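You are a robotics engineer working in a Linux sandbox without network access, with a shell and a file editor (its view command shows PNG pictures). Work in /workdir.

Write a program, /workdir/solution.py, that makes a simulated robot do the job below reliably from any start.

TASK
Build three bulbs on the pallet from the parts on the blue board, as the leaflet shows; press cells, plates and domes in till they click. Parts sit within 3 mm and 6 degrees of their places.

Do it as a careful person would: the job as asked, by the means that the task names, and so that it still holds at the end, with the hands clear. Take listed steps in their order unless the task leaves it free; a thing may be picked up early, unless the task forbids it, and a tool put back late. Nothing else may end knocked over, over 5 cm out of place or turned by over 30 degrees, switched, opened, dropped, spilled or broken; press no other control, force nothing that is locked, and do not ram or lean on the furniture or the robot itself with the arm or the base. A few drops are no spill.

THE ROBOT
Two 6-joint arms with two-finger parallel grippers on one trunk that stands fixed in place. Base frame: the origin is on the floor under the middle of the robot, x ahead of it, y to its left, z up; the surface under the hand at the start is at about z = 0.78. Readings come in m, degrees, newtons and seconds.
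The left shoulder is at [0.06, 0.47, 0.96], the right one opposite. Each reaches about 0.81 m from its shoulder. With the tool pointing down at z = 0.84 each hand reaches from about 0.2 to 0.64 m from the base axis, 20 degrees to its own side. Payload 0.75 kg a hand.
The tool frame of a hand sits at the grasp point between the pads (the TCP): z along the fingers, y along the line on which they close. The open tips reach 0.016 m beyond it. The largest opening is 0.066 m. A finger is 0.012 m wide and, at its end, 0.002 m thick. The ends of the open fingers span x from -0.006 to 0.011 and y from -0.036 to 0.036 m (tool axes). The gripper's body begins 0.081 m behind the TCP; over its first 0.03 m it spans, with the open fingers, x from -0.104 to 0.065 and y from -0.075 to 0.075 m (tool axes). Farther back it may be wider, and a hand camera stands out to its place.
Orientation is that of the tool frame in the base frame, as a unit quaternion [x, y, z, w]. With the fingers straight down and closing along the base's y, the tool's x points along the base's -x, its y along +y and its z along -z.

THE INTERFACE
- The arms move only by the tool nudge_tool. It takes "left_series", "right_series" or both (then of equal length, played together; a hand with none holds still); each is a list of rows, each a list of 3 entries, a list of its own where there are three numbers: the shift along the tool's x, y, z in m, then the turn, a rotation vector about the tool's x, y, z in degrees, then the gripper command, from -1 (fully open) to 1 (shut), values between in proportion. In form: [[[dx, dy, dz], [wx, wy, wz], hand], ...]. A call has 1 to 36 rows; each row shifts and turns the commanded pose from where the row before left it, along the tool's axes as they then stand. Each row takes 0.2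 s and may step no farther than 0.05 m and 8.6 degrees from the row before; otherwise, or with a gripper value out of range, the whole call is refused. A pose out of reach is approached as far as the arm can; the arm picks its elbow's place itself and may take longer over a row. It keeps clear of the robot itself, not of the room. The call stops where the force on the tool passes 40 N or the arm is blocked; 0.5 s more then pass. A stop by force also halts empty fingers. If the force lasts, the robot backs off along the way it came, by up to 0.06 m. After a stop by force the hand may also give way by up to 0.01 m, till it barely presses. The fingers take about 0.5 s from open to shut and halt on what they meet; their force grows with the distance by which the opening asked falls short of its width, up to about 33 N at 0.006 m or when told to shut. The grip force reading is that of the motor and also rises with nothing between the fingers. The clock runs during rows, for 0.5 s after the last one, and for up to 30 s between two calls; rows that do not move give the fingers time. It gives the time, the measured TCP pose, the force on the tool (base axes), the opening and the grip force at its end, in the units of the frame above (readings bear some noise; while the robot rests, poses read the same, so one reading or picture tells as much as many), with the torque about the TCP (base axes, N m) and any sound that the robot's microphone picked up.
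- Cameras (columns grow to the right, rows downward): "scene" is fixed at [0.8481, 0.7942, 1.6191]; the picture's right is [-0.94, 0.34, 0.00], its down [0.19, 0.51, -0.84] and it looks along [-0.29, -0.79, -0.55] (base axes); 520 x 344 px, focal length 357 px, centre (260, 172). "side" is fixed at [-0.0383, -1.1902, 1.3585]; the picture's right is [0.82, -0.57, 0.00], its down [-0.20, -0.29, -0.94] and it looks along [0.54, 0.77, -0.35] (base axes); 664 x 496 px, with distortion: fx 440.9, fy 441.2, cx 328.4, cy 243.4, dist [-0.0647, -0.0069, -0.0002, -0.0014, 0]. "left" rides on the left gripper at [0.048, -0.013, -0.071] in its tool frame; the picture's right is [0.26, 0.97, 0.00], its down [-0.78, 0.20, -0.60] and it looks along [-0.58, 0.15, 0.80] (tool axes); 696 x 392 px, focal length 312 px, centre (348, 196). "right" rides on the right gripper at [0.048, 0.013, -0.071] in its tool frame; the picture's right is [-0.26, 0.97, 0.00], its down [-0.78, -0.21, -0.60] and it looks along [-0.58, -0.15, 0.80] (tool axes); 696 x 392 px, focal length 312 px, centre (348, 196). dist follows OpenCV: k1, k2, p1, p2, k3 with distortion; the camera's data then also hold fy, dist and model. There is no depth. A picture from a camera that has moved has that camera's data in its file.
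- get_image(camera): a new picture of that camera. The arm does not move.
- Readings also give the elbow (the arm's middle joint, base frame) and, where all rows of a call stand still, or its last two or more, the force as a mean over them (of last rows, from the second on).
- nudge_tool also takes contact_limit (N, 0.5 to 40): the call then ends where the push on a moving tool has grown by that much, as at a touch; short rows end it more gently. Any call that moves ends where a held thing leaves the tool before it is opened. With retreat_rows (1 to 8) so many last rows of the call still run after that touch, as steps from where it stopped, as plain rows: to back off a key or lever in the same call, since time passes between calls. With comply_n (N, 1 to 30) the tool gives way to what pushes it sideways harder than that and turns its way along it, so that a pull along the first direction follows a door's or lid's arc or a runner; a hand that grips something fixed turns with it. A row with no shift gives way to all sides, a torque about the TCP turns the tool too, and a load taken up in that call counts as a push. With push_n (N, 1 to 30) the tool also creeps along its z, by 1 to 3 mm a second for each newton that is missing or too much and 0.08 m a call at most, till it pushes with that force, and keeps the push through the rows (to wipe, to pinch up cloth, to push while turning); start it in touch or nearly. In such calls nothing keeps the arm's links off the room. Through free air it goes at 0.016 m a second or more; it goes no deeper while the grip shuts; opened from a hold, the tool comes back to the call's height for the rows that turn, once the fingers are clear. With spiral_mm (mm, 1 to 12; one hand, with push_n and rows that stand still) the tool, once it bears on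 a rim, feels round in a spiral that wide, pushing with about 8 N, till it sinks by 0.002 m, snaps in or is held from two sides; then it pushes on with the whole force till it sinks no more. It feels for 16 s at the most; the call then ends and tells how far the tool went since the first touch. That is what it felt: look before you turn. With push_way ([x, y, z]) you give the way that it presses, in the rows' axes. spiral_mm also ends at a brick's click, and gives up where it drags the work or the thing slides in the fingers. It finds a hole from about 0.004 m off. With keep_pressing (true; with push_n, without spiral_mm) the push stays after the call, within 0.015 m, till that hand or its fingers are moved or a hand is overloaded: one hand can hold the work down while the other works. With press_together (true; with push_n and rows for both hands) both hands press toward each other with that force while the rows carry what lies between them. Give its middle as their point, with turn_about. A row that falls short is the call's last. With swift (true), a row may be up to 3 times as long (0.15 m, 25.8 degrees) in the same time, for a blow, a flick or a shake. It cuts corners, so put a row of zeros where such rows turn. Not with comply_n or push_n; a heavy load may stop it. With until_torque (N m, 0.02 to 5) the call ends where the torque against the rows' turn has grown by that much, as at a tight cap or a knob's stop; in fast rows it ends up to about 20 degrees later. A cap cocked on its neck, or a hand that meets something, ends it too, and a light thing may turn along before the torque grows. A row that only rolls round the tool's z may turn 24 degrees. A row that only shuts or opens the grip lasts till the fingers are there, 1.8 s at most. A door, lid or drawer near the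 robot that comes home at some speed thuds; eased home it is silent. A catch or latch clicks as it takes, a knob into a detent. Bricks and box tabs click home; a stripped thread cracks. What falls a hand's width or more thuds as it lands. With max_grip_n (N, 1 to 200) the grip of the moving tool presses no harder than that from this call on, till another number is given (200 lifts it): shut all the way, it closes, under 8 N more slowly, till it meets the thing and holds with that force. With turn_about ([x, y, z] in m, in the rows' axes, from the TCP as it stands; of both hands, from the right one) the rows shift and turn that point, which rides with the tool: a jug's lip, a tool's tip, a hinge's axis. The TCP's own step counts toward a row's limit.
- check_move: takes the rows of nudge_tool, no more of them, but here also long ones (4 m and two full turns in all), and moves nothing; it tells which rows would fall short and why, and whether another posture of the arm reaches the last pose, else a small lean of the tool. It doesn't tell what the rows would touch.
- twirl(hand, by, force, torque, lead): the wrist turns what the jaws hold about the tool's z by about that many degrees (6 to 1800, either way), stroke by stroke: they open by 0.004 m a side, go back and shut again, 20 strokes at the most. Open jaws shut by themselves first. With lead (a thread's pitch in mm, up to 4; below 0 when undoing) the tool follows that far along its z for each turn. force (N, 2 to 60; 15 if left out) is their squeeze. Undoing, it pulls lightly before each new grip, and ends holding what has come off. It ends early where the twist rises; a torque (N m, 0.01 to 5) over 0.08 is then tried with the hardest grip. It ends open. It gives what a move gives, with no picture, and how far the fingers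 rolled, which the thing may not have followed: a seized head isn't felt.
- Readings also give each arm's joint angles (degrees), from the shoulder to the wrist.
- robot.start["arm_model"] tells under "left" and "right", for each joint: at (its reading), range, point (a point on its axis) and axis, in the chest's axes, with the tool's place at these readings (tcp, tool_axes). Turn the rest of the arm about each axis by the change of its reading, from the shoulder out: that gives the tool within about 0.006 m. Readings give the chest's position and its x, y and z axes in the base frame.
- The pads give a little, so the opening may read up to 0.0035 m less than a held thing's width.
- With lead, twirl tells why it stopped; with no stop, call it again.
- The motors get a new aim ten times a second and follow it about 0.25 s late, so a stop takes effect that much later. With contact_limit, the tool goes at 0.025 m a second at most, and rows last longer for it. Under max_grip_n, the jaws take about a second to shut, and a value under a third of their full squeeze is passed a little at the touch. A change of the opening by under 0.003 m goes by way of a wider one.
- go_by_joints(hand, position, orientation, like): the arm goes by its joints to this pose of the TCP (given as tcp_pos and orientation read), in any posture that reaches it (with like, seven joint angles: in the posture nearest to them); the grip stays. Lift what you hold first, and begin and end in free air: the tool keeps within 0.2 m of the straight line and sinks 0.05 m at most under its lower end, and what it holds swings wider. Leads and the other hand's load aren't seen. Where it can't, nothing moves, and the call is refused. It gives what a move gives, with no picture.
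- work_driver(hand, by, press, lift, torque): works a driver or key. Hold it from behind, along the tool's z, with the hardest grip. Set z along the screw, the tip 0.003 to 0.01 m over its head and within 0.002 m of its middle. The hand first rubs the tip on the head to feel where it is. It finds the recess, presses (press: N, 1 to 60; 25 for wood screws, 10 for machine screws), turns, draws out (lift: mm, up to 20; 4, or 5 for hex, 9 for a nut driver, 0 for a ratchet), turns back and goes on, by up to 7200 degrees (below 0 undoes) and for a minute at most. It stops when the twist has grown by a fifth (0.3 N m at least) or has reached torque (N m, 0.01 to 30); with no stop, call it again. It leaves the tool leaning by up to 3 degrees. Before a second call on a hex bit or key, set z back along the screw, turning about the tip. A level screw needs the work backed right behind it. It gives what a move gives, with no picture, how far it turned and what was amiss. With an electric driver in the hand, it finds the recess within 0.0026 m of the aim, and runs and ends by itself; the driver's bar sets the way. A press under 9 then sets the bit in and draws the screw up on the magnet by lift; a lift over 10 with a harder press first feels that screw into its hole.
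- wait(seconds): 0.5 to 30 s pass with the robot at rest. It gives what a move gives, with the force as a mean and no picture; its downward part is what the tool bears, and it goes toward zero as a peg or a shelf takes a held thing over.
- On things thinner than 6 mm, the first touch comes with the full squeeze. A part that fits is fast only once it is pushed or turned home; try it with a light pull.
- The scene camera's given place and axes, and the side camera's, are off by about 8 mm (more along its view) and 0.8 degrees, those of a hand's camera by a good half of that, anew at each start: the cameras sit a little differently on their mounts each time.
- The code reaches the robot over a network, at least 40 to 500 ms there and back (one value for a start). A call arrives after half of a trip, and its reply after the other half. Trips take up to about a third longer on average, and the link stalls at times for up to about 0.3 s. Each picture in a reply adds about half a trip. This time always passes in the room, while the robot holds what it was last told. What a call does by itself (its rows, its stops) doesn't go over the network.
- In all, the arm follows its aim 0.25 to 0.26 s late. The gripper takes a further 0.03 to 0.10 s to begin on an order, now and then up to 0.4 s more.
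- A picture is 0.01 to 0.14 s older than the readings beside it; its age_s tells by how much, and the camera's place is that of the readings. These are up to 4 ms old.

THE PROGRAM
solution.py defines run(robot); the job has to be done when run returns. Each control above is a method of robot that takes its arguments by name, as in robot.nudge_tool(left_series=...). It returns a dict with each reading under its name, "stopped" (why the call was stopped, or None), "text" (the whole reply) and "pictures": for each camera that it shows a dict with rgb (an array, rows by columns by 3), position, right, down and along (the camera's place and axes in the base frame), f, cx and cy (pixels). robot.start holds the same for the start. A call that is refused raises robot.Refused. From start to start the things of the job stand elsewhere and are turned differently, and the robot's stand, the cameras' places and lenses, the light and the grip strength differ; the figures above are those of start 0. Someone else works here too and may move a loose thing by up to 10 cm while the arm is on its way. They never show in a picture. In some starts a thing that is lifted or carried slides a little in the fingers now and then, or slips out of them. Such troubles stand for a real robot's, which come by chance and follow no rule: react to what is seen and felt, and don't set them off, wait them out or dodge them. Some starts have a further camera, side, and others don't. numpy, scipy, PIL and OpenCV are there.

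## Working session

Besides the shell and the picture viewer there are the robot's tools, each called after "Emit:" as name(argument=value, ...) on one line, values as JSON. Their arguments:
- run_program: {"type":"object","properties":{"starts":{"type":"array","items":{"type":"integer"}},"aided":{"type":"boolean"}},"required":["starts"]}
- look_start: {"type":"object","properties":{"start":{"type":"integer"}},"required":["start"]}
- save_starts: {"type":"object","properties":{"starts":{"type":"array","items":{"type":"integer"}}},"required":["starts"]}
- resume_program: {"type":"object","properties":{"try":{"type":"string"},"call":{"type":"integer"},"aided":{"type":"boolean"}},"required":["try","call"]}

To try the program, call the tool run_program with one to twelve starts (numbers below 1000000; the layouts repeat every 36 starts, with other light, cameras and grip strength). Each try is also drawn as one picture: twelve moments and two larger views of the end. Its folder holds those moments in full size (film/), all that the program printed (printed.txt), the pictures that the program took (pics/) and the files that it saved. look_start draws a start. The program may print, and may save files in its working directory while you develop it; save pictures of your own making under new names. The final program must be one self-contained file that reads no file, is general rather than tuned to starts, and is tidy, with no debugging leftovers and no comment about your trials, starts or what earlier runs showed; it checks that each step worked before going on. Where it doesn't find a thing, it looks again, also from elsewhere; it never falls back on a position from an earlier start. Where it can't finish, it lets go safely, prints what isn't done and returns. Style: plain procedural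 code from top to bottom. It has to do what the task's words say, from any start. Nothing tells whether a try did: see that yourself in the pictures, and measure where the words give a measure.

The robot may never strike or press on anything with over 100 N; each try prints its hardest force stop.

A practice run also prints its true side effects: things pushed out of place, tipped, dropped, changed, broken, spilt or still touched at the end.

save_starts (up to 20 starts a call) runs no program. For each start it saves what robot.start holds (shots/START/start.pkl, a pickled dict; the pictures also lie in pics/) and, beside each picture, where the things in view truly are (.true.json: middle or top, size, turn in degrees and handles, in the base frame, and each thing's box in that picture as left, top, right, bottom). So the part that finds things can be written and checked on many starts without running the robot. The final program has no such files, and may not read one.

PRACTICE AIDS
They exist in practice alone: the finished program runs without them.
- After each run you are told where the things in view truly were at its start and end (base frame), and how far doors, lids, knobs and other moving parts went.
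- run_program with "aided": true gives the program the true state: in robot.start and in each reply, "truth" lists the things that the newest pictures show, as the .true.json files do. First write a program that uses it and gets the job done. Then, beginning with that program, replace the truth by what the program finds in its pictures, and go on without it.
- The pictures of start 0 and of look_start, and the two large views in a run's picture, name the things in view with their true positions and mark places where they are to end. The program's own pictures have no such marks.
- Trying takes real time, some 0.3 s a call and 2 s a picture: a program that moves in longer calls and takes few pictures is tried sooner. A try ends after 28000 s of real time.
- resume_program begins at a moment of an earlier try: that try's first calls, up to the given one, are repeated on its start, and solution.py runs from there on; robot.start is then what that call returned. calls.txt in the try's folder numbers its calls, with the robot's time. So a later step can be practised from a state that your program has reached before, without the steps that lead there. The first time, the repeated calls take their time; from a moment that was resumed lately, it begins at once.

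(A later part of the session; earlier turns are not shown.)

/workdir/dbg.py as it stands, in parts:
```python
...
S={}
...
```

View /workdir/runs/040_start212/film.png

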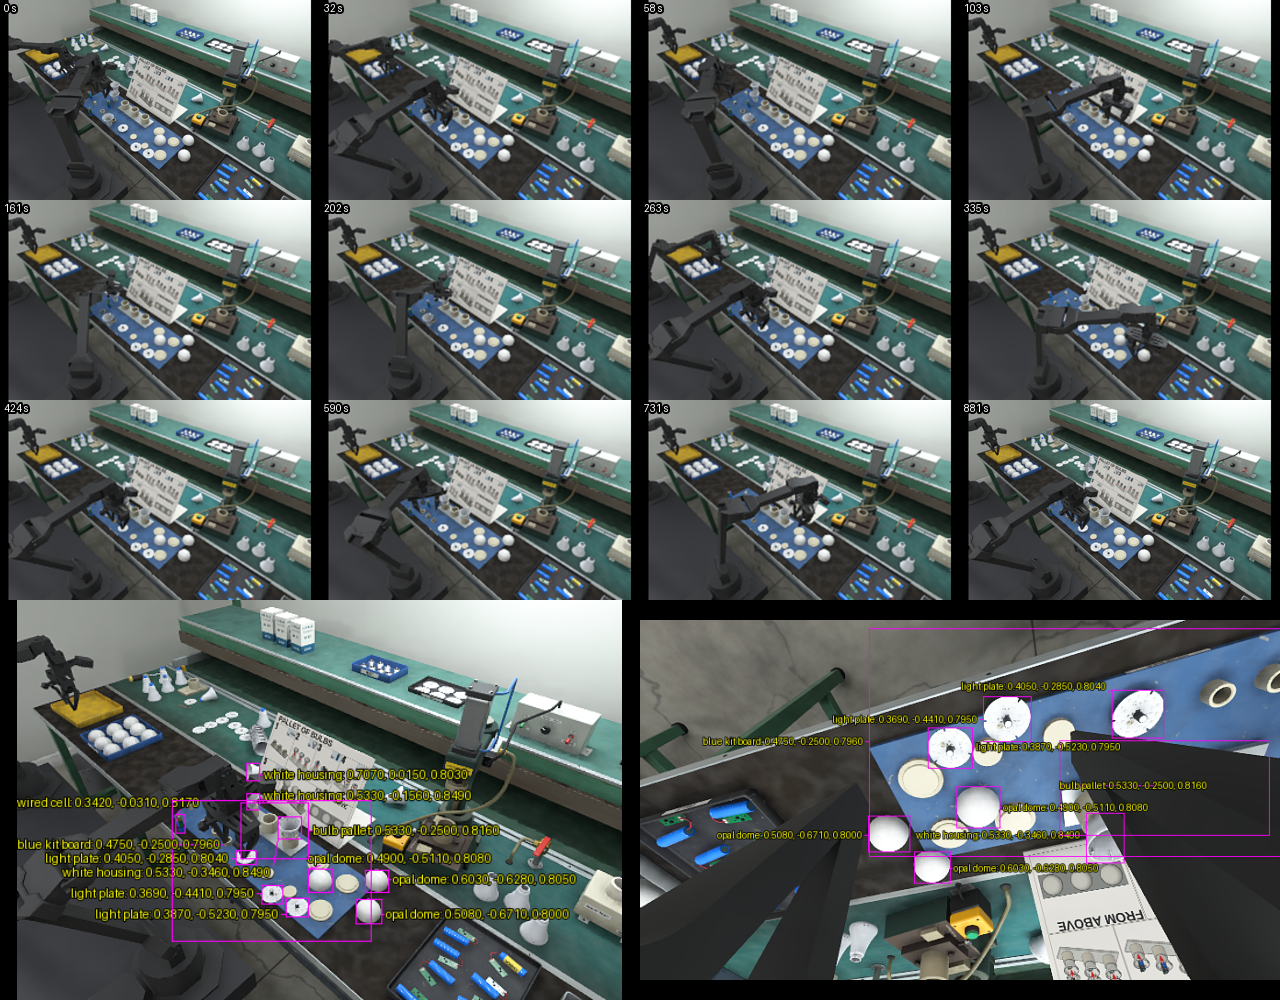

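View /workdir/runs/040_start222/film.png

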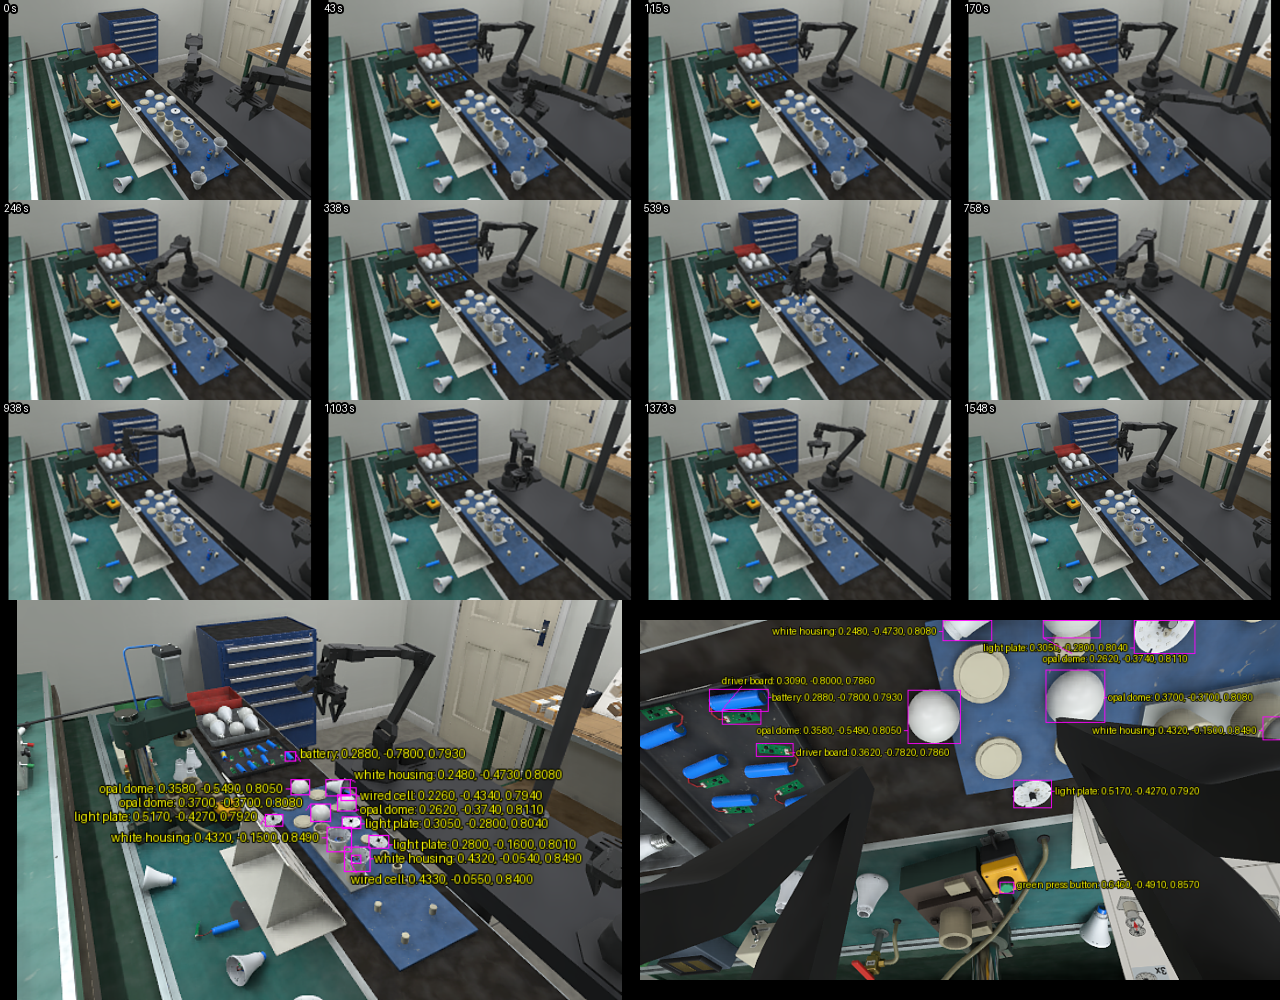

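```bash
cd /workdir && cat > sheet.py <<'E'
import sys,glob,os,cv2,numpy as np
r=sys.argv[1];nums=[]
for a in sys.argv[2:]:
    lo,_,hi=a.partition('-');nums+=range(int(lo),int(hi or lo)+1)
calls=[l.split() for l in open('/workdir/runs/%s/calls.txt'%r) if 'get_image' in l]
F={int(os.path.basename(f).split('_')[0]):f for f in glob.glob('/workdir/runs/%s/pics/*.png'%r)}
W=int(os.environ.get('W',4));w=1392//W;h=w*392//696;ims=[]
for n in nums:
    if n not in F: continue
    im=cv2.resize(cv2.imread(F[n]),(w,h),interpolation=cv2.INTER_AREA)
    cv2.putText(im,'%d c%s %ss %s'%(n,calls[n-1][0],calls[n-1][1],F[n].split('_')[-1][0]),(3,14),0,.45,(0,255,255),1);ims.append(im)
ims+=[0*ims[0]]*(-len(ims)%W)
cv2.imwrite('/workdir/v/'+os.environ.get('O','a')+'.png',np.vstack([np.hstack(ims[i:i+W]) for i in range(0,len(ims),W)]))
E
ls runs/040_start212/pics | head -8; for r in 212 222 205 230; do echo $r; grep get_image runs/040_start$r/calls.txt | awk '{printf "%d:%s/%d ",NR,$1,$2}'; echo; done | cut -c1-1900
```

```text
000_left.json
000_left.png
000_right.json
000_right.png
000_scene.json
000_scene.png
000_side.json
000_side.png
212
1:3/9 2:5/13 3:7/17 4:9/20 5:11/24 6:13/27 7:15/32 8:18/37 9:21/50 10:23/54 11:25/59 12:27/63 13:29/67 14:31/72 15:33/76 16:35/81 17:37/84 18:39/88 19:41/92 20:43/96 21:45/99 22:48/105 23:50/125 24:52/129 25:54/134 26:56/153 27:64/172 28:66/177 29:81/214 30:83/217 31:85/222 32:88/238 33:90/246 34:92/251 35:94/255 36:96/259 37:98/263 38:100/268 39:102/274 40:105/284 41:107/290 42:109/294 43:111/297 44:113/302 45:115/306 46:117/312 47:119/315 48:121/318 49:123/323 50:125/327 51:127/331 52:129/335 53:131/358 54:138/376 55:140/380 56:154/409 57:156/413 58:158/417 59:161/428 60:163/432 61:165/436 62:167/439 63:169/443 64:171/447 65:174/457 66:176/462 67:178/466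 68:180/469 69:182/473 70:184/477 71:186/481 72:188/485 73:190/488 74:192/493 75:194/496 76:196/502 77:198/506 78:200/510 79:203/535 80:205/539 81:207/543 82:209/547 83:211/551 84:213/554 85:216/564 86:218/569 87:220/573 88:222/577 89:224/584 90:226/590 91:228/597 92:230/601 93:232/606 94:234/611 95:236/614 96:238/619 97:240/623 98:242/627 99:245/652 100:247/656 101:249/660 102:251/664 103:253/668 104:255/673 105:258/683 106:260/688 107:262/692 108:264/698 109:266/704 110:268/708 111:270/713 112:272/719 113:274/725 114:276/731 115:278/734 116:280/739 117:282/743 118:284/747 119:287/774 120:289/779 121:291/782 122:293/787 123:295/791 124:297/795 125:300/805 126:302/809 127:304/813 128:306/817 129:308/822 130:310/829 131:312/832 132:314/838 133:316/841 134:318/848 135:320/852 136:322/856 137:324/860 138:326/864 
222
1:3/10 2:5/13 3:7/16 4:9/18 5:11/21 6:13/23 7:15/26 8:17/30 9:19/37 10:22/44 11:25/57 12:27/60 13:29/63 14:31/66 15:33/68 16:35/71 17:37/76 18:39/81 19:41/84 20:43/88 21:45/91 22:48/97 23:51/119 24:60/137 25:62/142 26:77/173 27:80/183 28:82/187 29:84/192 30:94/211 31:96/217 32:112/245 33:114/248 34:116/252 35:118/258 36:126/274 37:128/280 38:141/303 39:143/308 40:145/313 41:148/326 42:157/338 43:159/343 44:185/410 45:193/420 46:196/432 47:207/446 48:209/451 49:211/454 50:214/465 51:217/480 52:226/492 53:228/498 54:236/508 55:239/522 56:246/532 57:248/539 58:276/584 59:278/587 60:280/590 61:282/593 62:284/595 63:286/598 64:288/601 65:291/611 66:293/614 67:295/616 68:297/620 69:299/624 70:301/631 71:303/637 72:305/642 73:307/647 74:309/651 75:311/655 76:313/658 77:315/661 78:317/683 79:326/699 80:328/706 81:343/724 82:358/743 83:367/757 84:382/776 85:394/792 86:402/803 87:410/814 88:442/866 89:444/869 90:446/872 91:448/875 92:450/878 93:452/880 94:454/884 95:456/889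 96:459/899 97:461/903 98:463/906 99:465/909 100:467/913 101:469/916 102:471/920 103:473/925 104:475/930 105:477/935 106:479/937 107:481/942 108:483/959 109:485/964 110:487/968 111:489/973 112:491/978 113:493/983 114:495/986 115:497/990 116:499/995 117:501/1008 118:509/1019 119:511/1023 120:534/1065 121:536/1068 122:538/1073 123:540/1080 124:542/1082 125:544/1085 126:546/1089 127:548/1093 128:551/1103 129:553/1105 130:555/1108 131:557/1111 132:559/1114 133:561/1119 134:563/1122 135:565/1125 136:567/1130 137:569/1134 138:571/1136 139:573/1141 140:575/1159 141:577/1164 142:579/1169 143:582/1188 144:584/1191 145:586/1193 146:588/1196 147:590/1198 148:592/1201 149:594/1206 150:596/1211 151:599/1221 152:601/1224 153:603/1227 154:605/1230 155:607/1235 156:609/1239 157:611/1243 158:613/1248 159:615/1252 160:617/1255 161:619/1258 162:621/1261 163:623/1277 164:625/1280 165:627/1285 166:630/1306 167:632/1310 168:634/13
205
1:3/9 2:5/13 3:7/16 4:9/19 5:11/23 6:13/26 7:15/29 8:17/32 9:20/37 10:23/50 11:25/53 12:27/57 13:29/60 14:31/64 15:33/67 16:35/73 17:37/78 18:39/83 19:41/88 20:43/91 21:45/95 22:48/101 23:51/122 24:59/142 25:61/147 26:73/174 27:76/184 28:78/189 29:81/204 30:91/225 31:93/229 32:105/250 33:108/262 34:116/281 35:118/287 36:134/319 37:136/326 38:138/331 39:140/339 40:149/360 41:151/366 42:161/390 43:163/395 44:165/400 45:168/412 46:176/425 47:178/430 48:202/479 49:208/489 50:210/493 51:227/528 52:233/539 53:235/546 54:250/568 55:262/595 56:264/600 57:266/602 58:268/606 59:270/611 60:272/616 61:274/621 62:276/626 63:279/636 64:281/640 65:283/644 66:285/647 67:287/654 68:289/659 69:291/662 70:293/665 71:295/670 72:297/674 73:299/681 74:301/684 75:303/704 76:305/709 77:307/714 78:309/720 79:311/723 80:313/729 81:315/747 82:318/757 83:320/761 84:322/763 85:324/768 86:326/771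 87:328/779 88:330/784 89:332/789 90:335/799 91:337/803 92:339/807 93:341/811 94:343/814 95:345/818 96:347/822 97:349/828 98:351/831 99:353/837 100:355/841 101:357/844 102:359/864 103:362/876 104:364/879 105:366/883 106:368/888 107:370/892 108:372/897 109:374/900 110:376/906 111:378/909 112:380/914 113:383/924 114:385/927 115:387/930 116:389/935 117:391/938 118:393/944 119:395/949 120:397/954 121:399/959 122:401/964 123:403/978 124:405/983 125:407/988 126:409/991 127:411/998 128:413/1004 129:415/1014 130:421/1030 131:423/1034 132:438/1056 133:448/1073 134:463/1094 135:471/1109 136:486/1131 137:495/1146 138:503/1159 139:532/1211 140:534/1215 141:536/1219 142:538/1224 143:540/1228 144:542/1232 145:544/1235 146:546/1240 147:548/1245 148:550/1248 149:553/1259 150:555/1267 151:557/1272 152:559/1276 153:561/1279 154:563/1286 155:565/1290 156:567/1295 157:569/1299 158:571/1304 159:582/1337 160:589/1348 161:591/1354 162:600/1373 163:608/1386 164:610/1392 165:620/1409 166:627/1421 167:629/1425 168:639/1443 169:645/
230
1:3/8 2:5/11 3:7/13 4:9/16 5:11/18 6:13/21 7:15/23 8:17/27 9:20/32 10:23/44 11:25/47 12:27/50 13:29/52 14:31/57 15:33/61 16:35/63 17:37/68 18:39/72 19:41/76 20:43/80 21:45/82 22:48/88 23:50/105 24:57/120 25:59/125 26:73/149 27:80/165 28:82/167 29:84/170 30:86/172 31:88/176 32:90/180 33:92/184 34:94/188 35:97/197 36:99/200 37:101/205 38:103/208 39:105/211 40:107/217 41:109/222 42:111/225 43:113/231 44:115/235 45:117/238 46:119/242 47:121/264 48:123/267 49:125/272 50:127/277 51:129/280 52:131/285 53:133/289 54:135/294 55:137/298 56:139/301 57:141/304 58:143/308 59:145/332 60:156/351 61:158/355 62:174/384 63:176/389 64:178/391 65:181/404 66:196/428 67:198/433 68:204/446 69:206/448 70:208/453 71:210/455 72:212/460 73:214/462 74:216/464 75:219/474 76:221/477 77:223/480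 78:225/485 79:227/491 80:229/497 81:231/503 82:233/509 83:235/514 84:237/518 85:239/522 86:241/524 87:243/527 88:246/547 89:261/570 90:263/574 91:272/586 92:275/598 93:284/615 94:286/621 95:296/642 96:298/645 97:300/649 98:303/662 99:316/683 100:318/688 101:327/702 102:330/713 103:341/733 104:343/739 105:356/764 106:358/768 107:360/771 108:362/778 109:370/789 110:372/792 111:395/826 112:403/837 113:405/841 114:424/875 115:431/884 116:433/892 117:450/920 118:456/928 119:458/933 120:475/957 121:482/967 122:484/972 123:503/997 124:509/1006 125:511/1009 126:523/1026 127:530/1036 128:532/1041 129:545/1060 130:554/1072 131:556/1076 132:567/1093 133:575/1104 134:577/1109 135:591/1127 136:593/1130 137:595/1133 138:597/1136 139:599/1139 
```

```bash
cd /workdir && O=a python3 sheet.py 040_start212 23-32 53-56; O=b python3 sheet.py 040_start222 44-46 50-59 78-89 117-121
```

```text
(no output)
```

View /workdir/v/a.png

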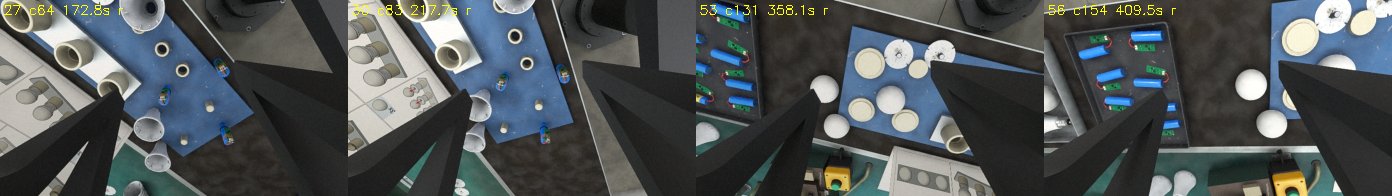

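View /workdir/v/b.png

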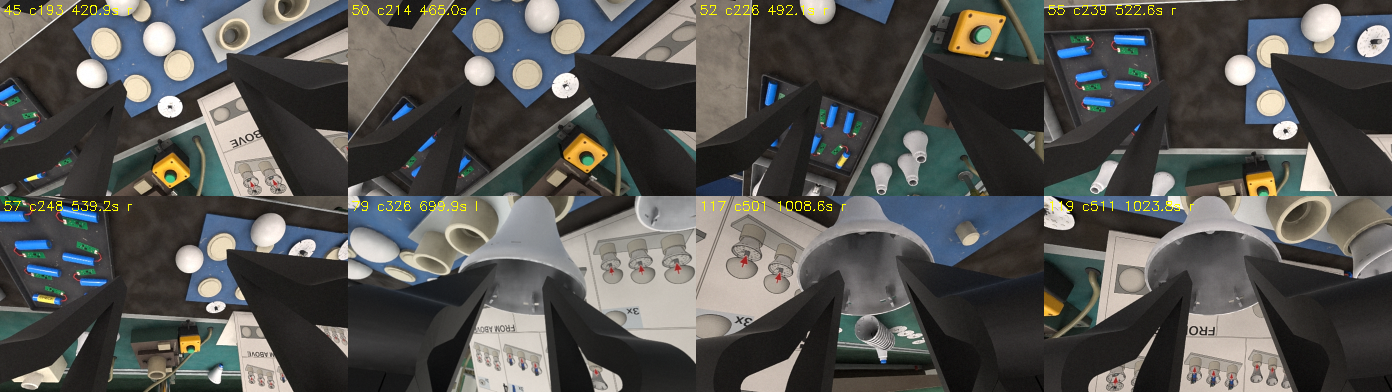

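```bash
cd /workdir && ls runs/040_start212/pics/*.png | sed -n '5,14p' | xargs -n1 basename | tr '\n' ' '; python3 - <<'E'
s=open('sheet.py').read()
s=s.replace("W=int(","F={k+1:F[n] for k,n in enumerate(sorted(n for n in F if n>0))};print(len(F),len(calls))\nW=int(",1)
open('sheet.py','w').write(s)
E
O=a python3 sheet.py 040_start212 23-32 53-56; O=b python3 sheet.py 040_start222 44-46 50-59 78-89 117-121
```

```text
004_left.png 006_left.png 009_left.png 011_left.png 014_left.png 016_left.png 019_left.png 022_left.png 027_right.png 030_right.png 138 138
211 211
```

View /workdir/v/a.png

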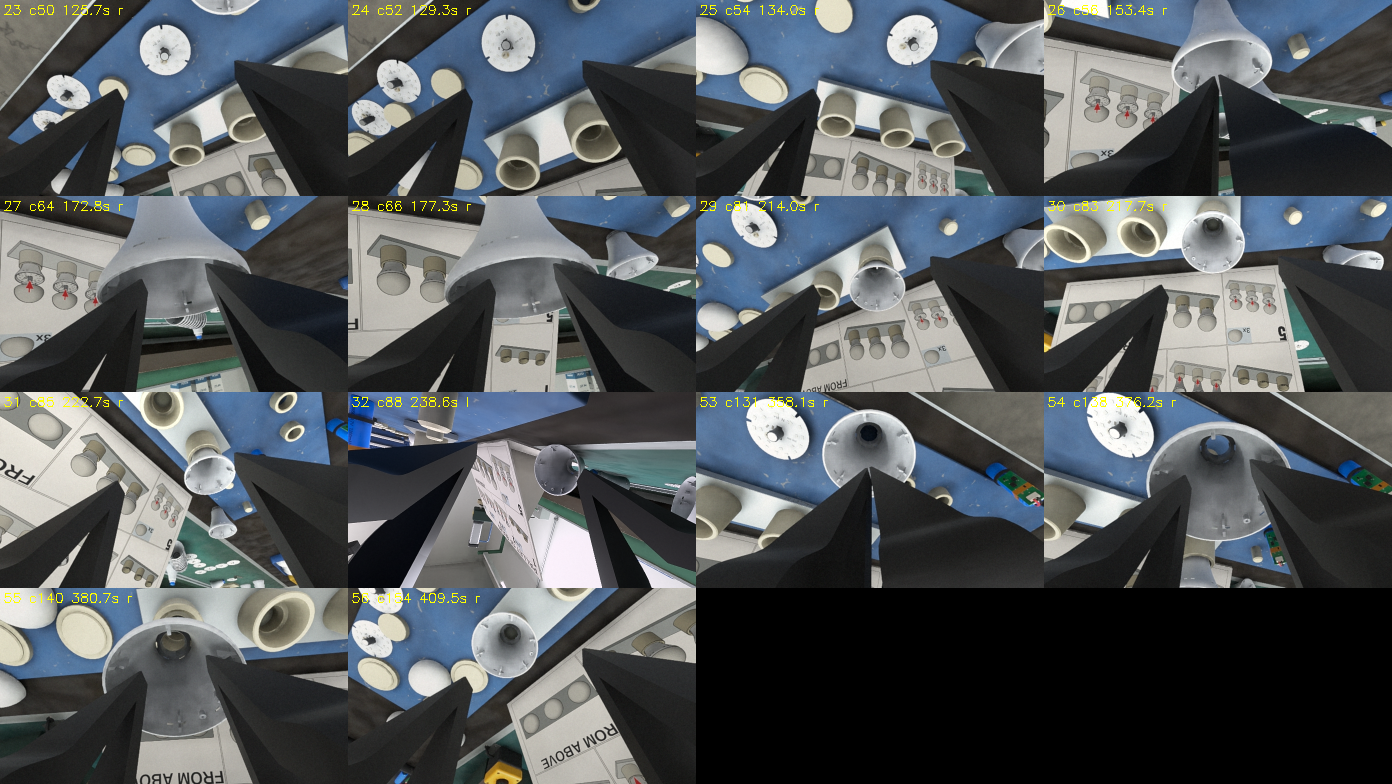

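View /workdir/v/b.png

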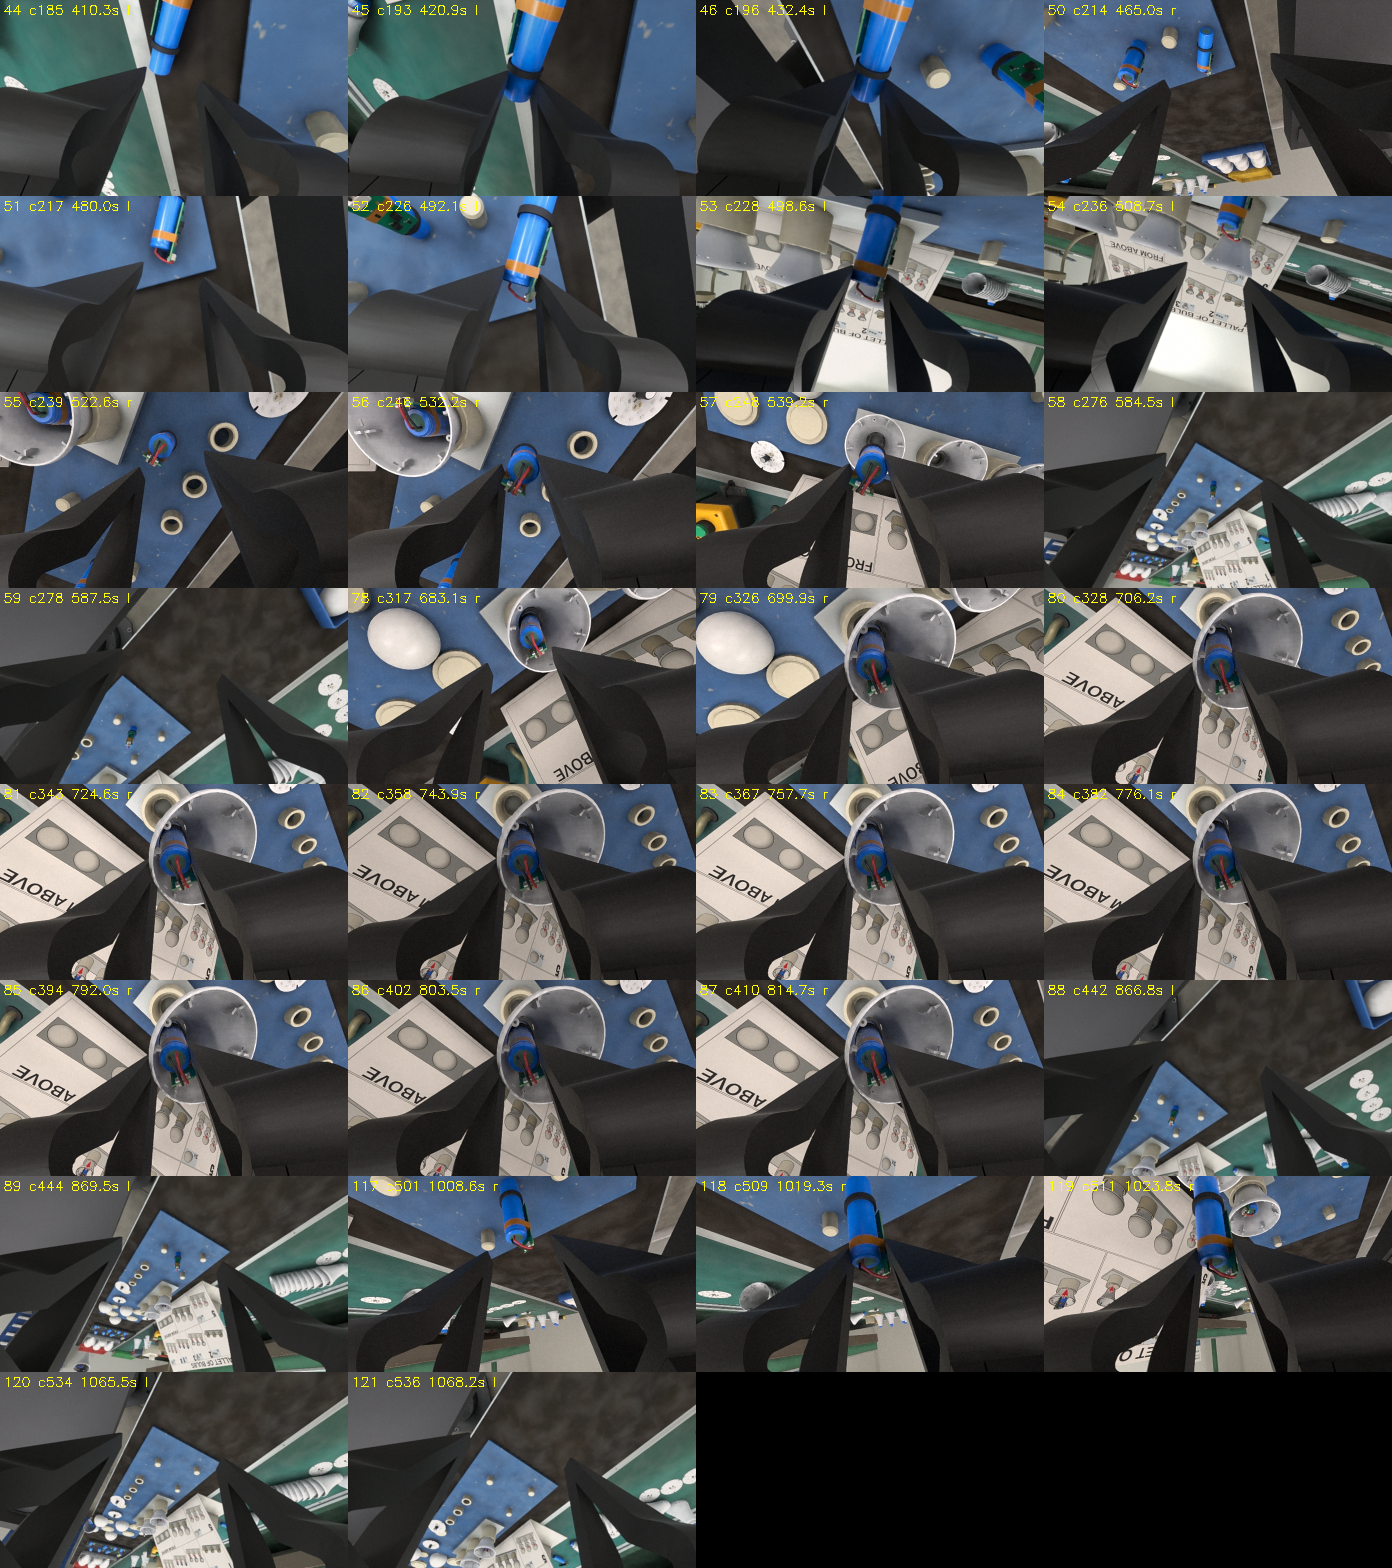

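```bash
cd /workdir && cat > solution.py <<'E'
import sys; sys.path.insert(0,'/workdir')
import dbg
dbg.S['cap']=450
def run(robot): dbg.run(robot)
E
python3 -c "
import cv2,glob,numpy as np
F=sorted(f for f in glob.glob('runs/040_start212/pics/*.png') if '000_' not in f)
G=sorted(f for f in glob.glob('runs/040_start222/pics/*.png') if '000_' not in f)
I=[cv2.imread(f) for f in (F[30],F[31],G[55],G[56],G[77],G[78])]
cv2.imwrite('v/a.png',np.vstack([np.hstack(I[i:i+2]) for i in (0,2,4)]))"
```

```text
(no output)
```

View /workdir/v/a.png

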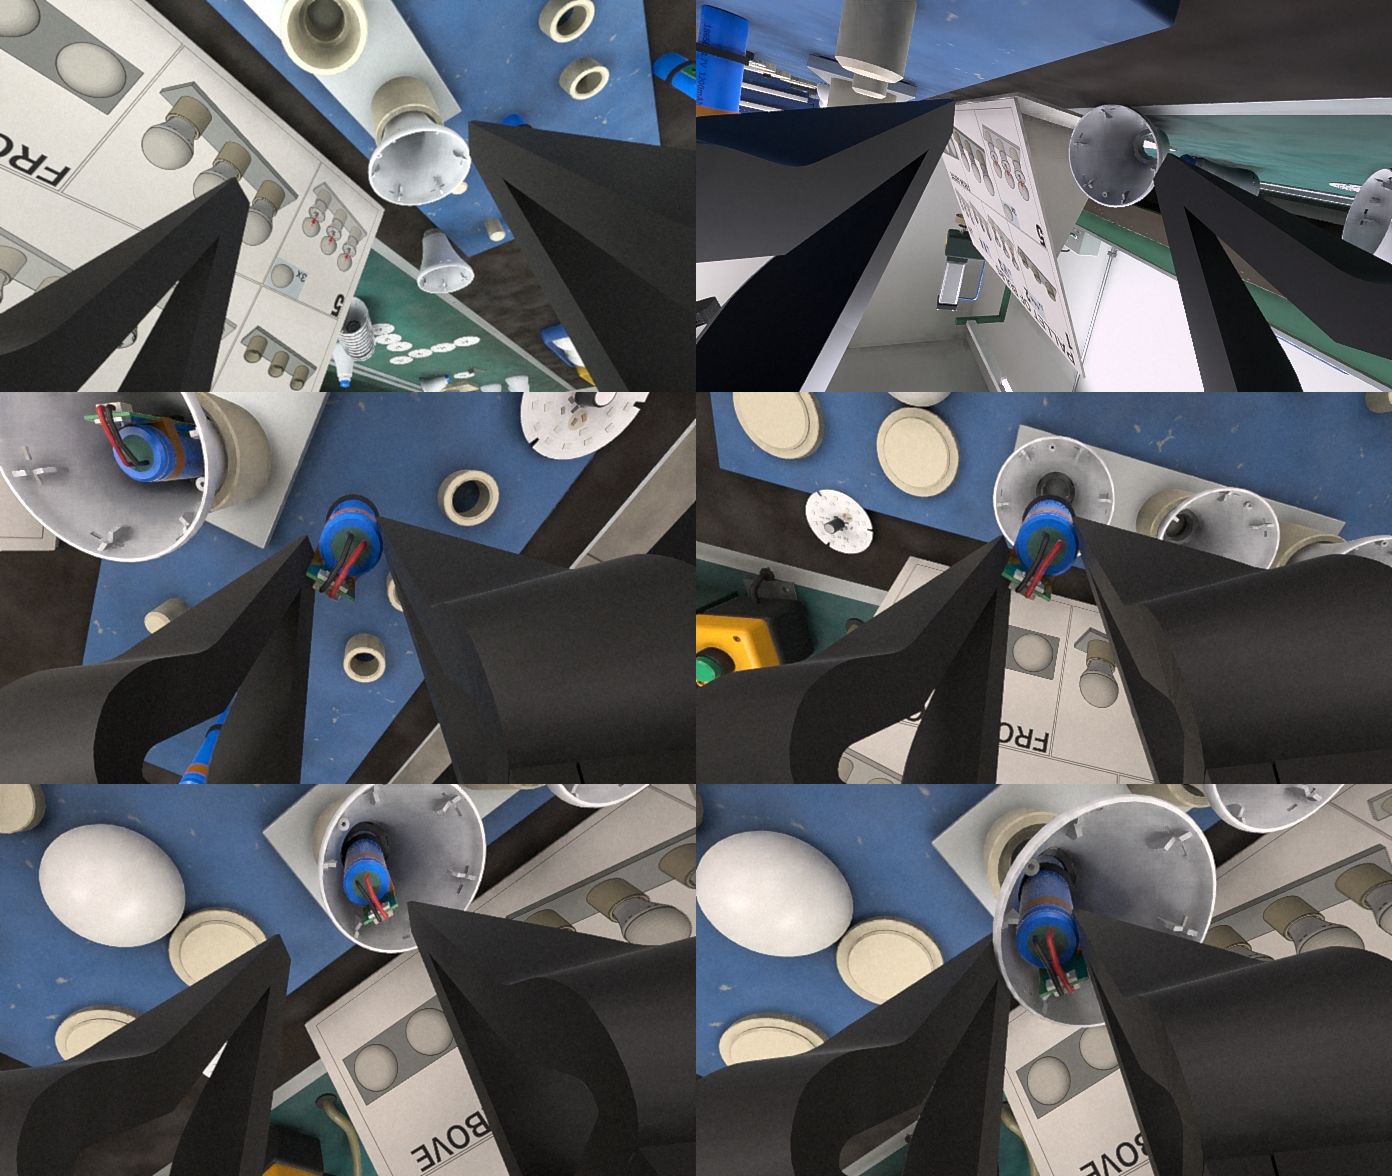

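Emit:
run_program(starts=[212,222,205,230], aided=true)

```text
start 212: the program crashed; ended at 1183 s after 450 calls; force stops 0; side effects: none; picture: runs/041_start212/film.png
truly, at the start (base frame, m): white housing middle [0.537, -0.04, 0.824], turned -90.0 degrees; white housing middle [0.61, 0.051, 0.816], turned -72.0 degrees; white housing middle [0.368, -0.2, 0.824], turned 16.0 degrees; wired cell middle [0.342, -0.031, 0.817], turned -103.0 degrees; light plate middle [0.405, -0.285, 0.804], turned -90.0 degrees; opal dome middle [0.49, -0.511, 0.808], turned -53.0 degrees; wired cell middle [0.432, 0.106, 0.825], turned -147.0 degrees; light plate middle [0.369, -0.441, 0.795], turned -103.0 degrees; opal dome middle [0.508, -0.671, 0.8], turned -114.0 degrees; wired cell middle [0.464, -0.066, 0.825], turned -129.0 degrees; light plate middle [0.387, -0.523, 0.795], turned 177.0 degrees; opal dome middle [0.603, -0.628, 0.805], turned -93.0 degrees; blue kit board middle [0.475, -0.25, 0.796], turned -90.0 degrees; bulb pallet middle [0.533, -0.25, 0.816], turned -90.0 degrees; bulb leaflet middle [0.725, -0.25, 0.913], turned -90.0 degrees
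truly, at the end (base frame, m): white housing middle [0.534, -0.155, 0.849], turned -103.0 degrees; white housing middle [0.659, 0.033, 0.803], turned -100.0 degrees; white housing middle [0.532, -0.345, 0.849], turned -14.0 degrees; wired cell middle [0.342, -0.031, 0.817], turned -103.0 degrees; light plate middle [0.405, -0.285, 0.804], turned -90.0 degrees; opal dome middle [0.49, -0.511, 0.808], turned -53.0 degrees; wired cell middle [0.432, 0.106, 0.825], turned -147.0 degrees; light plate middle [0.369, -0.441, 0.795], turned -103.0 degrees; opal dome middle [0.508, -0.671, 0.8], turned -114.0 degrees; wired cell middle [0.464, -0.066, 0.825], turned -129.0 degrees; light plate middle [0.387, -0.523, 0.795], turned 177.0 degrees; opal dome middle [0.603, -0.628, 0.805], turned -93.0 degrees; blue kit board middle [0.475, -0.25, 0.796], turned -90.0 degrees; bulb pallet middle [0.533, -0.25, 0.816], turned -90.0 degrees; bulb leaflet middle [0.725, -0.25, 0.913], turned -90.0 degrees
truly, parts that move: green press button slides from 0 (shut) to 5 (open) mm: -0 at the start, -0 to -0 on the way, -0 at the end; battery lead turns from 0 (shut) to 110 (open) degrees: -0 at the start, -0 to -0 on the way, -0 at the end; driver board turns from 0 (shut) to 170 (open) degrees: -0 at the start, -0 to -0 on the way, -0 at the end; driver board turns from 0 (shut) to 170 (open) degrees: -0 at the start, -0 to -0 on the way, -0 at the end; driver board turns from 0 (shut) to 170 (open) degrees: -0 at the start, -0 to -0 on the way, -0 at the end; press ram slides from 0 (shut) to 105 (open) mm: 0 at the start, 0 to 0 on the way, 0 at the end; battery lead turns from 0 (shut) to 110 (open) degrees: -0 at the start, -0 to -0 on the way, -0 at the end; battery lead turns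 from 0 (shut) to 110 (open) degrees: 0 at the start, 0 to 0 on the way, 0 at the end
END h2 c0 p0 d0 calls 450 t 1183 cpu 140 MB 416
Traceback (most recent call last):
  File "solution.py", line 4, in run
    def run(robot): dbg.run(robot)
                    ~~~~~~~^^^^^^^
  File "/workdir/dbg.py", line 163, in run
    try: core.run(Counted(robot))
         ~~~~~~~~^^^^^^^^^^^^^^^^
  File "/workdir/core.py", line 1924, in run
    undone = build(job)
  File "/workdir/core.py", line 1908, in build
    if not do_next(job):
           ~~~~~~~^^^^^
  File "/workdir/dbg.py", line 41, in <lambda>
    setattr(core,name,lambda *a,**k:f(old,*a,**k))
                                    ~^^^^^^^^^^^^
  File "/workdir/dbg.py", line 67, in _
    return old(job)
  File "/workdir/core.py", line 1866, in do_next
    survey(job)
    ~~~~~~^^^^^
  File "/workdir/dbg.py", line 41, in <lambda>
    setattr(core,name,lambda *a,**k:f(old,*a,**k))
                                    ~^^^^^^^^^^^^
  File "/workdir/dbg.py", line 130, in _
    log('  SURVEY from pic',job['robot'].pics+1);old(job)
                                                 ~~~^^^^^
  File "/workdir/core.py", line 1547, in survey
    sort_out(job, tour(job, overview_poses(job)))
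                  ~~~~^^^^^^^^^^^^^^^^^^^^^^^^^^
  File "/workdir/core.py", line 1464, in tour
    views.append(shoot(job, hand))
                 ~~~~~^^^^^^^^^^^
  File "/workdir/core.py", line 1449, in look
    view = snapshot(job, hand)
  File "/workdir/core.py", line 664, in snapshot
    picture = listen(job, job["robot"].get_image(camera=hand))["pictures"][hand]
                          ~~~~~~~~~~~~~~~~~~~~~~^^^^^^^^^^^^^
  File "/workdir/dbg.py", line 13, in g
    if s.n>=S.get('cap',800): raise SystemError('call cap')
                              ^^^^^^^^^^^^^^^^^^^^^^^^^^^^^
SystemError: call cap

start 222: the program ran to its end; ended at 836 s after 441 calls; force stops 0; side effects: none; picture: runs/041_start222/film.png
truly, at the start (base frame, m): white housing middle [0.467, 0.035, 0.824], turned 173.0 degrees; white housing middle [0.509, 0.229, 0.816], turned 135.0 degrees; white housing middle [0.29, 0.117, 0.824], turned 114.0 degrees; wired cell middle [0.348, 0.24, 0.817], turned -109.0 degrees; light plate middle [0.281, -0.16, 0.801], turned 76.0 degrees; opal dome middle [0.37, -0.37, 0.808], turned -80.0 degrees; wired cell middle [0.548, 0.097, 0.79], turned -24.0 degrees; light plate middle [0.305, -0.28, 0.804], turned -20.0 degrees; opal dome middle [0.358, -0.548, 0.805], turned -177.0 degrees; wired cell middle [0.369, 0.134, 0.825], turned 121.0 degrees; light plate middle [0.516, -0.427, 0.792], turned 93.0 degrees; opal dome middle [0.265, -0.393, 0.812], turned 1.0 degrees; bulb pallet middle [0.433, -0.15, 0.816], turned -90.0 degrees; blue kit board middle [0.375, -0.15, 0.796], turned -90.0 degrees; bulb leaflet middle [0.625, -0.15, 0.913], turned -90.0 degrees
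truly, at the end (base frame, m): white housing middle [0.432, -0.245, 0.849], turned 155.0 degrees; white housing middle [0.432, -0.055, 0.849], turned 144.0 degrees; white housing middle [0.433, -0.149, 0.849], turned 115.0 degrees; wired cell middle [0.433, -0.056, 0.84], turned -58.0 degrees; light plate middle [0.432, -0.245, 0.886], turned -14.0 degrees; opal dome middle [0.433, -0.149, 0.903], turned -60.0 degrees; wired cell middle [0.433, -0.244, 0.84], turned 43.0 degrees; light plate middle [0.433, -0.149, 0.886], turned -20.0 degrees; opal dome middle [0.432, -0.055, 0.903], turned -47.0 degrees; wired cell middle [0.432, -0.148, 0.84], turned 109.0 degrees; light plate middle [0.432, -0.055, 0.886], turned 143.0 degrees; opal dome middle [0.432, -0.245, 0.903], turned 12.0 degrees; battery middle [0.288, -0.78, 0.793], turned -4.0 degrees; driver board middle [0.362, -0.782, 0.786], turned to -0.0 degrees (shut 0.0, open 170.0); driver board middle [0.309, -0.8, 0.786], turned to -0.0 degrees (shut 0.0, open 170.0); green press button middle [0.646, -0.491, 0.857], slid to -0.0 (shut 0.0, open 0.005)
truly, parts that move: green press button slides from 0 (shut) to 5 (open) mm: -0 at the start, -0 to -0 on the way, -0 at the end; driver board turns from 0 (shut) to 170 (open) degrees: -0 at the start, -0 to -0 on the way, -0 at the end; press ram slides from 0 (shut) to 105 (open) mm: 0 at the start, 0 to 0 on the way, 0 at the end; driver board turns from 0 (shut) to 170 (open) degrees: -0 at the start, -0 to -0 on the way, -0 at the end; driver board turns from 0 (shut) to 170 (open) degrees: -0 at the start, -0 to -0 on the way, -0 at the end; battery lead turns from 0 (shut) to 110 (open) degrees: 0 at the start, 0 to 0 on the way, 0 at the end
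All three bulbs are built.
END h3 c3 p3 d3 calls 441 t 836 cpu 76 MB 433

start 205: the program ran to its end; ended at 900 s after 406 calls; force stops 0; side effects: none; picture: runs/041_start205/film.png
truly, at the start (base frame, m): white housing middle [0.437, 0.06, 0.824], turned -90.0 degrees; white housing middle [0.569, 0.155, 0.816], turned 52.0 degrees; white housing middle [0.341, 0.114, 0.824], turned 13.0 degrees; wired cell middle [0.436, 0.201, 0.825], turned 117.0 degrees; light plate middle [0.276, -0.17, 0.801], turned 116.0 degrees; opal dome middle [0.531, -0.43, 0.8], turned -1.0 degrees; wired cell middle [0.343, -0.026, 0.825], turned 43.0 degrees; light plate middle [0.305, -0.28, 0.804], turned -20.0 degrees; opal dome middle [0.415, -0.561, 0.804], turned 132.0 degrees; wired cell middle [0.356, -0.148, 0.825], turned -64.0 degrees; light plate middle [0.332, -0.373, 0.803], turned -85.0 degrees; opal dome middle [0.32, -0.478, 0.815], turned -90.0 degrees; bulb pallet middle [0.433, -0.15, 0.816], turned -90.0 degrees; blue kit board middle [0.375, -0.15, 0.796], turned -90.0 degrees; bulb leaflet middle [0.615, -0.155, 0.913], turned -90.0 degrees
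truly, at the end (base frame, m): white housing middle [0.433, -0.245, 0.849], turned -119.0 degrees; white housing middle [0.433, -0.056, 0.849], turned 58.0 degrees; white housing middle [0.432, -0.15, 0.849], turned 23.0 degrees; wired cell middle [0.432, -0.055, 0.84], turned 142.0 degrees; light plate middle [0.433, -0.056, 0.886], turned 28.0 degrees; opal dome middle [0.433, -0.056, 0.903], turned 49.0 degrees; wired cell middle [0.433, -0.149, 0.84], turned 57.0 degrees; light plate middle [0.433, -0.245, 0.886], turned -16.0 degrees; opal dome middle [0.433, -0.245, 0.903], turned -148.0 degrees; wired cell middle [0.432, -0.245, 0.84], turned -157.0 degrees; light plate middle [0.432, -0.15, 0.886], turned -36.0 degrees; opal dome middle [0.432, -0.15, 0.903], turned -50.0 degrees; battery middle [0.288, -0.78, 0.793], turned -4.0 degrees; blue kit board middle [0.375, -0.15, 0.796], turned -90.0 degrees; green press button middle [0.646, -0.491, 0.857], slid to -0.0 (shut 0.0, open 0.005); driver board middle [0.362, -0.782, 0.786], turned to -0.0 degrees (shut 0.0, open 170.0)
truly, parts that move: green press button slides from 0 (shut) to 5 (open) mm: -0 at the start, -0 to -0 on the way, -0 at the end; driver board turns from 0 (shut) to 170 (open) degrees: -0 at the start, -0 to -0 on the way, -0 at the end; press ram slides from 0 (shut) to 105 (open) mm: 0 at the start, 0 to 0 on the way, 0 at the end; driver board turns from 0 (shut) to 170 (open) degrees: -0 at the start, -0 to -0 on the way, -0 at the end; driver board turns from 0 (shut) to 170 (open) degrees: -0 at the start, -0 to -0 on the way, -0 at the end; battery lead turns from 0 (shut) to 110 (open) degrees: -0 at the start, -0 to -0 on the way, -0 at the end; battery lead turns from 0 (shut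) to 110 (open) degrees: -0 at the start, -0 to -0 on the way, -0 at the end; battery lead turns from 0 (shut) to 110 (open) degrees: 0 at the start, 0 to 0 on the way, 0 at the end
All three bulbs are built.
END h3 c3 p3 d3 calls 406 t 900 cpu 53 MB 369

start 230: the program crashed; ended at 857 s after 450 calls; force stops 0; side effects: bk dome1 is still touched; picture: runs/041_start230/film.png
truly, at the start (base frame, m): white housing middle [0.537, 0.01, 0.824], turned -90.0 degrees; white housing middle [0.501, 0.162, 0.824], turned 72.0 degrees; white housing middle [0.392, 0.091, 0.824], turned -30.0 degrees; wired cell middle [0.429, -0.111, 0.825], turned -2.0 degrees; light plate middle [0.44, -0.243, 0.801], turned 80.0 degrees; opal dome middle [0.537, -0.41, 0.815], turned -90.0 degrees; wired cell middle [0.455, -0.006, 0.825], turned -162.0 degrees; light plate middle [0.417, -0.329, 0.804], turned -171.0 degrees; opal dome middle [0.605, -0.541, 0.806], turned 127.0 degrees; wired cell middle [0.341, 0.002, 0.817], turned -89.0 degrees; light plate middle [0.4, -0.494, 0.802], turned 148.0 degrees; opal dome middle [0.485, -0.625, 0.8], turned 64.0 degrees; blue kit board middle [0.475, -0.2, 0.796], turned -90.0 degrees; bulb pallet middle [0.533, -0.2, 0.816], turned -90.0 degrees; bulb leaflet middle [0.714, -0.209, 0.913], turned -90.0 degrees
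truly, at the end (base frame, m): white housing middle [0.532, -0.105, 0.849], turned -97.0 degrees; white housing middle [0.533, -0.295, 0.849], turned 40.0 degrees; white housing middle [0.533, -0.201, 0.849], turned -38.0 degrees; wired cell middle [0.534, -0.294, 0.84], turned 28.0 degrees; light plate middle [0.532, -0.105, 0.886], turned 131.0 degrees; opal dome middle [0.539, -0.408, 0.853], turned -90.0 degrees; wired cell middle [0.531, -0.105, 0.84], turned -142.0 degrees; light plate middle [0.533, -0.295, 0.886], turned -173.0 degrees; opal dome middle [0.532, -0.105, 0.903], turned -160.0 degrees; wired cell middle [0.531, -0.201, 0.84], turned -145.0 degrees; light plate middle [0.533, -0.201, 0.886], turned 87.0 degrees; opal dome middle [0.485, -0.625, 0.8], turned 64.0 degrees; bulb pallet middle [0.533, -0.2, 0.816], turned -90.0 degrees; blue kit board middle [0.475, -0.2, 0.796], turned -90.0 degrees; green press button middle [0.746, -0.541, 0.857], slid to -0.0 (shut 0.0, open 0.005); bulb leaflet middle [0.714, -0.209, 0.913], turned -90.0 degrees
truly, parts that move: green press button slides from 0 (shut) to 5 (open) mm: -0 at the start, -0 to -0 on the way, -0 at the end; press ram slides from 0 (shut) to 105 (open) mm: 0 at the start, 0 to 0 on the way, 0 at the end; driver board turns from 0 (shut) to 170 (open) degrees: -0 at the start, -0 to -0 on the way, -0 at the end; driver board turns from 0 (shut) to 170 (open) degrees: -0 at the start, -0 to -0 on the way, -0 at the end; driver board turns from 0 (shut) to 170 (open) degrees: -0 at the start, -0 to -0 on the way, -0 at the end; battery lead turns from 0 (shut) to 110 (open) degrees: -0 at the start, -0 to -0 on the way, -0 at the end
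_module_as_main
  File "<frozen runpy>", line 88, in _run_code
  File "solution.py", line 4, in run
    def run(robot): dbg.run(robot)
                    ~~~~~~~^^^^^^^
  File "/workdir/dbg.py", line 163, in run
    try: core.run(Counted(robot))
         ~~~~~~~~^^^^^^^^^^^^^^^^
  File "/workdir/core.py", line 1924, in run
    undone = build(job)
  File "/workdir/core.py", line 1908, in build
    if not do_next(job):
           ~~~~~~~^^^^^
  File "/workdir/dbg.py", line 41, in <lambda>
    setattr(core,name,lambda *a,**k:f(old,*a,**k))
                                    ~^^^^^^^^^^^^
  File "/workdir/dbg.py", line 67, in _
    return old(job)
  File "/workdir/core.py", line 1869, in do_next
    if pick_up(job, plan):
       ~~~~~~~^^^^^^^^^^^
  File "/workdir/dbg.py", line 41, in <lambda>
    setattr(core,name,lambda *a,**k:f(old,*a,**k))
                                    ~^^^^^^^^^^^^
  File "/workdir/dbg.py", line 80, in _
    r=old(job,plan);log('  picked',r);return r
  File "/workdir/core.py", line 1683, in pick_up
    check_hold(job, hand)
    ~~~~~~~~~~^^^^^^^^^^^
  File "/workdir/dbg.py", line 41, in <lambda>
    setattr(core,name,lambda *a,**k:f(old,*a,**k))
                                    ~^^^^^^^^^^^^
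  File "/workdir/dbg.py", line 97, in _
    h=job[hand]['held'];p=h['pose'];S['fits']=[];r=old(job,hand);F=S.pop('fits');fit=max(F,key=lambda f:merit(f)+.08*(f is F[0]));w=dict(h,pose=held_pose(job,hand))
                                                   ~~~^^^^^^^^^^
  File "/workdir/core.py", line 1631, in check_hold
    view = dict(look(job, hand), frame=job[hand]["mount"])
                ~~~~^^^^^^^^^^^
  File "/workdir/dbg.py", line 41, in <lambda>
    setattr(core,name,lambda *a,**k:f(old,*a,**k))
                                    ~^^^^^^^^^^^^
  File "/workdir/dbg.py", line 83, in _
    e=tool_pose(job,hand);v=old(job,hand);S['last']=v
                            ~~~^^^^^^^^^^
  File "/workdir/core.py", line 1449, in look
    view = snapshot(job, hand)
  File "/workdir/core.py", line 664, in snapshot
    picture = listen(job, job["robot"].get_image(camera=hand))["pictures"][hand]
                          ~~~~~~~~~~~~~~~~~~~~~~^^^^^^^^^^^^^
  File "/workdir/dbg.py", line 13, in g
    if s.n>=S.get('cap',800): raise SystemError('call cap')
                              ^^^^^^^^^^^^^^^^^^^^^^^^^^^^^
SystemError: call cap
```

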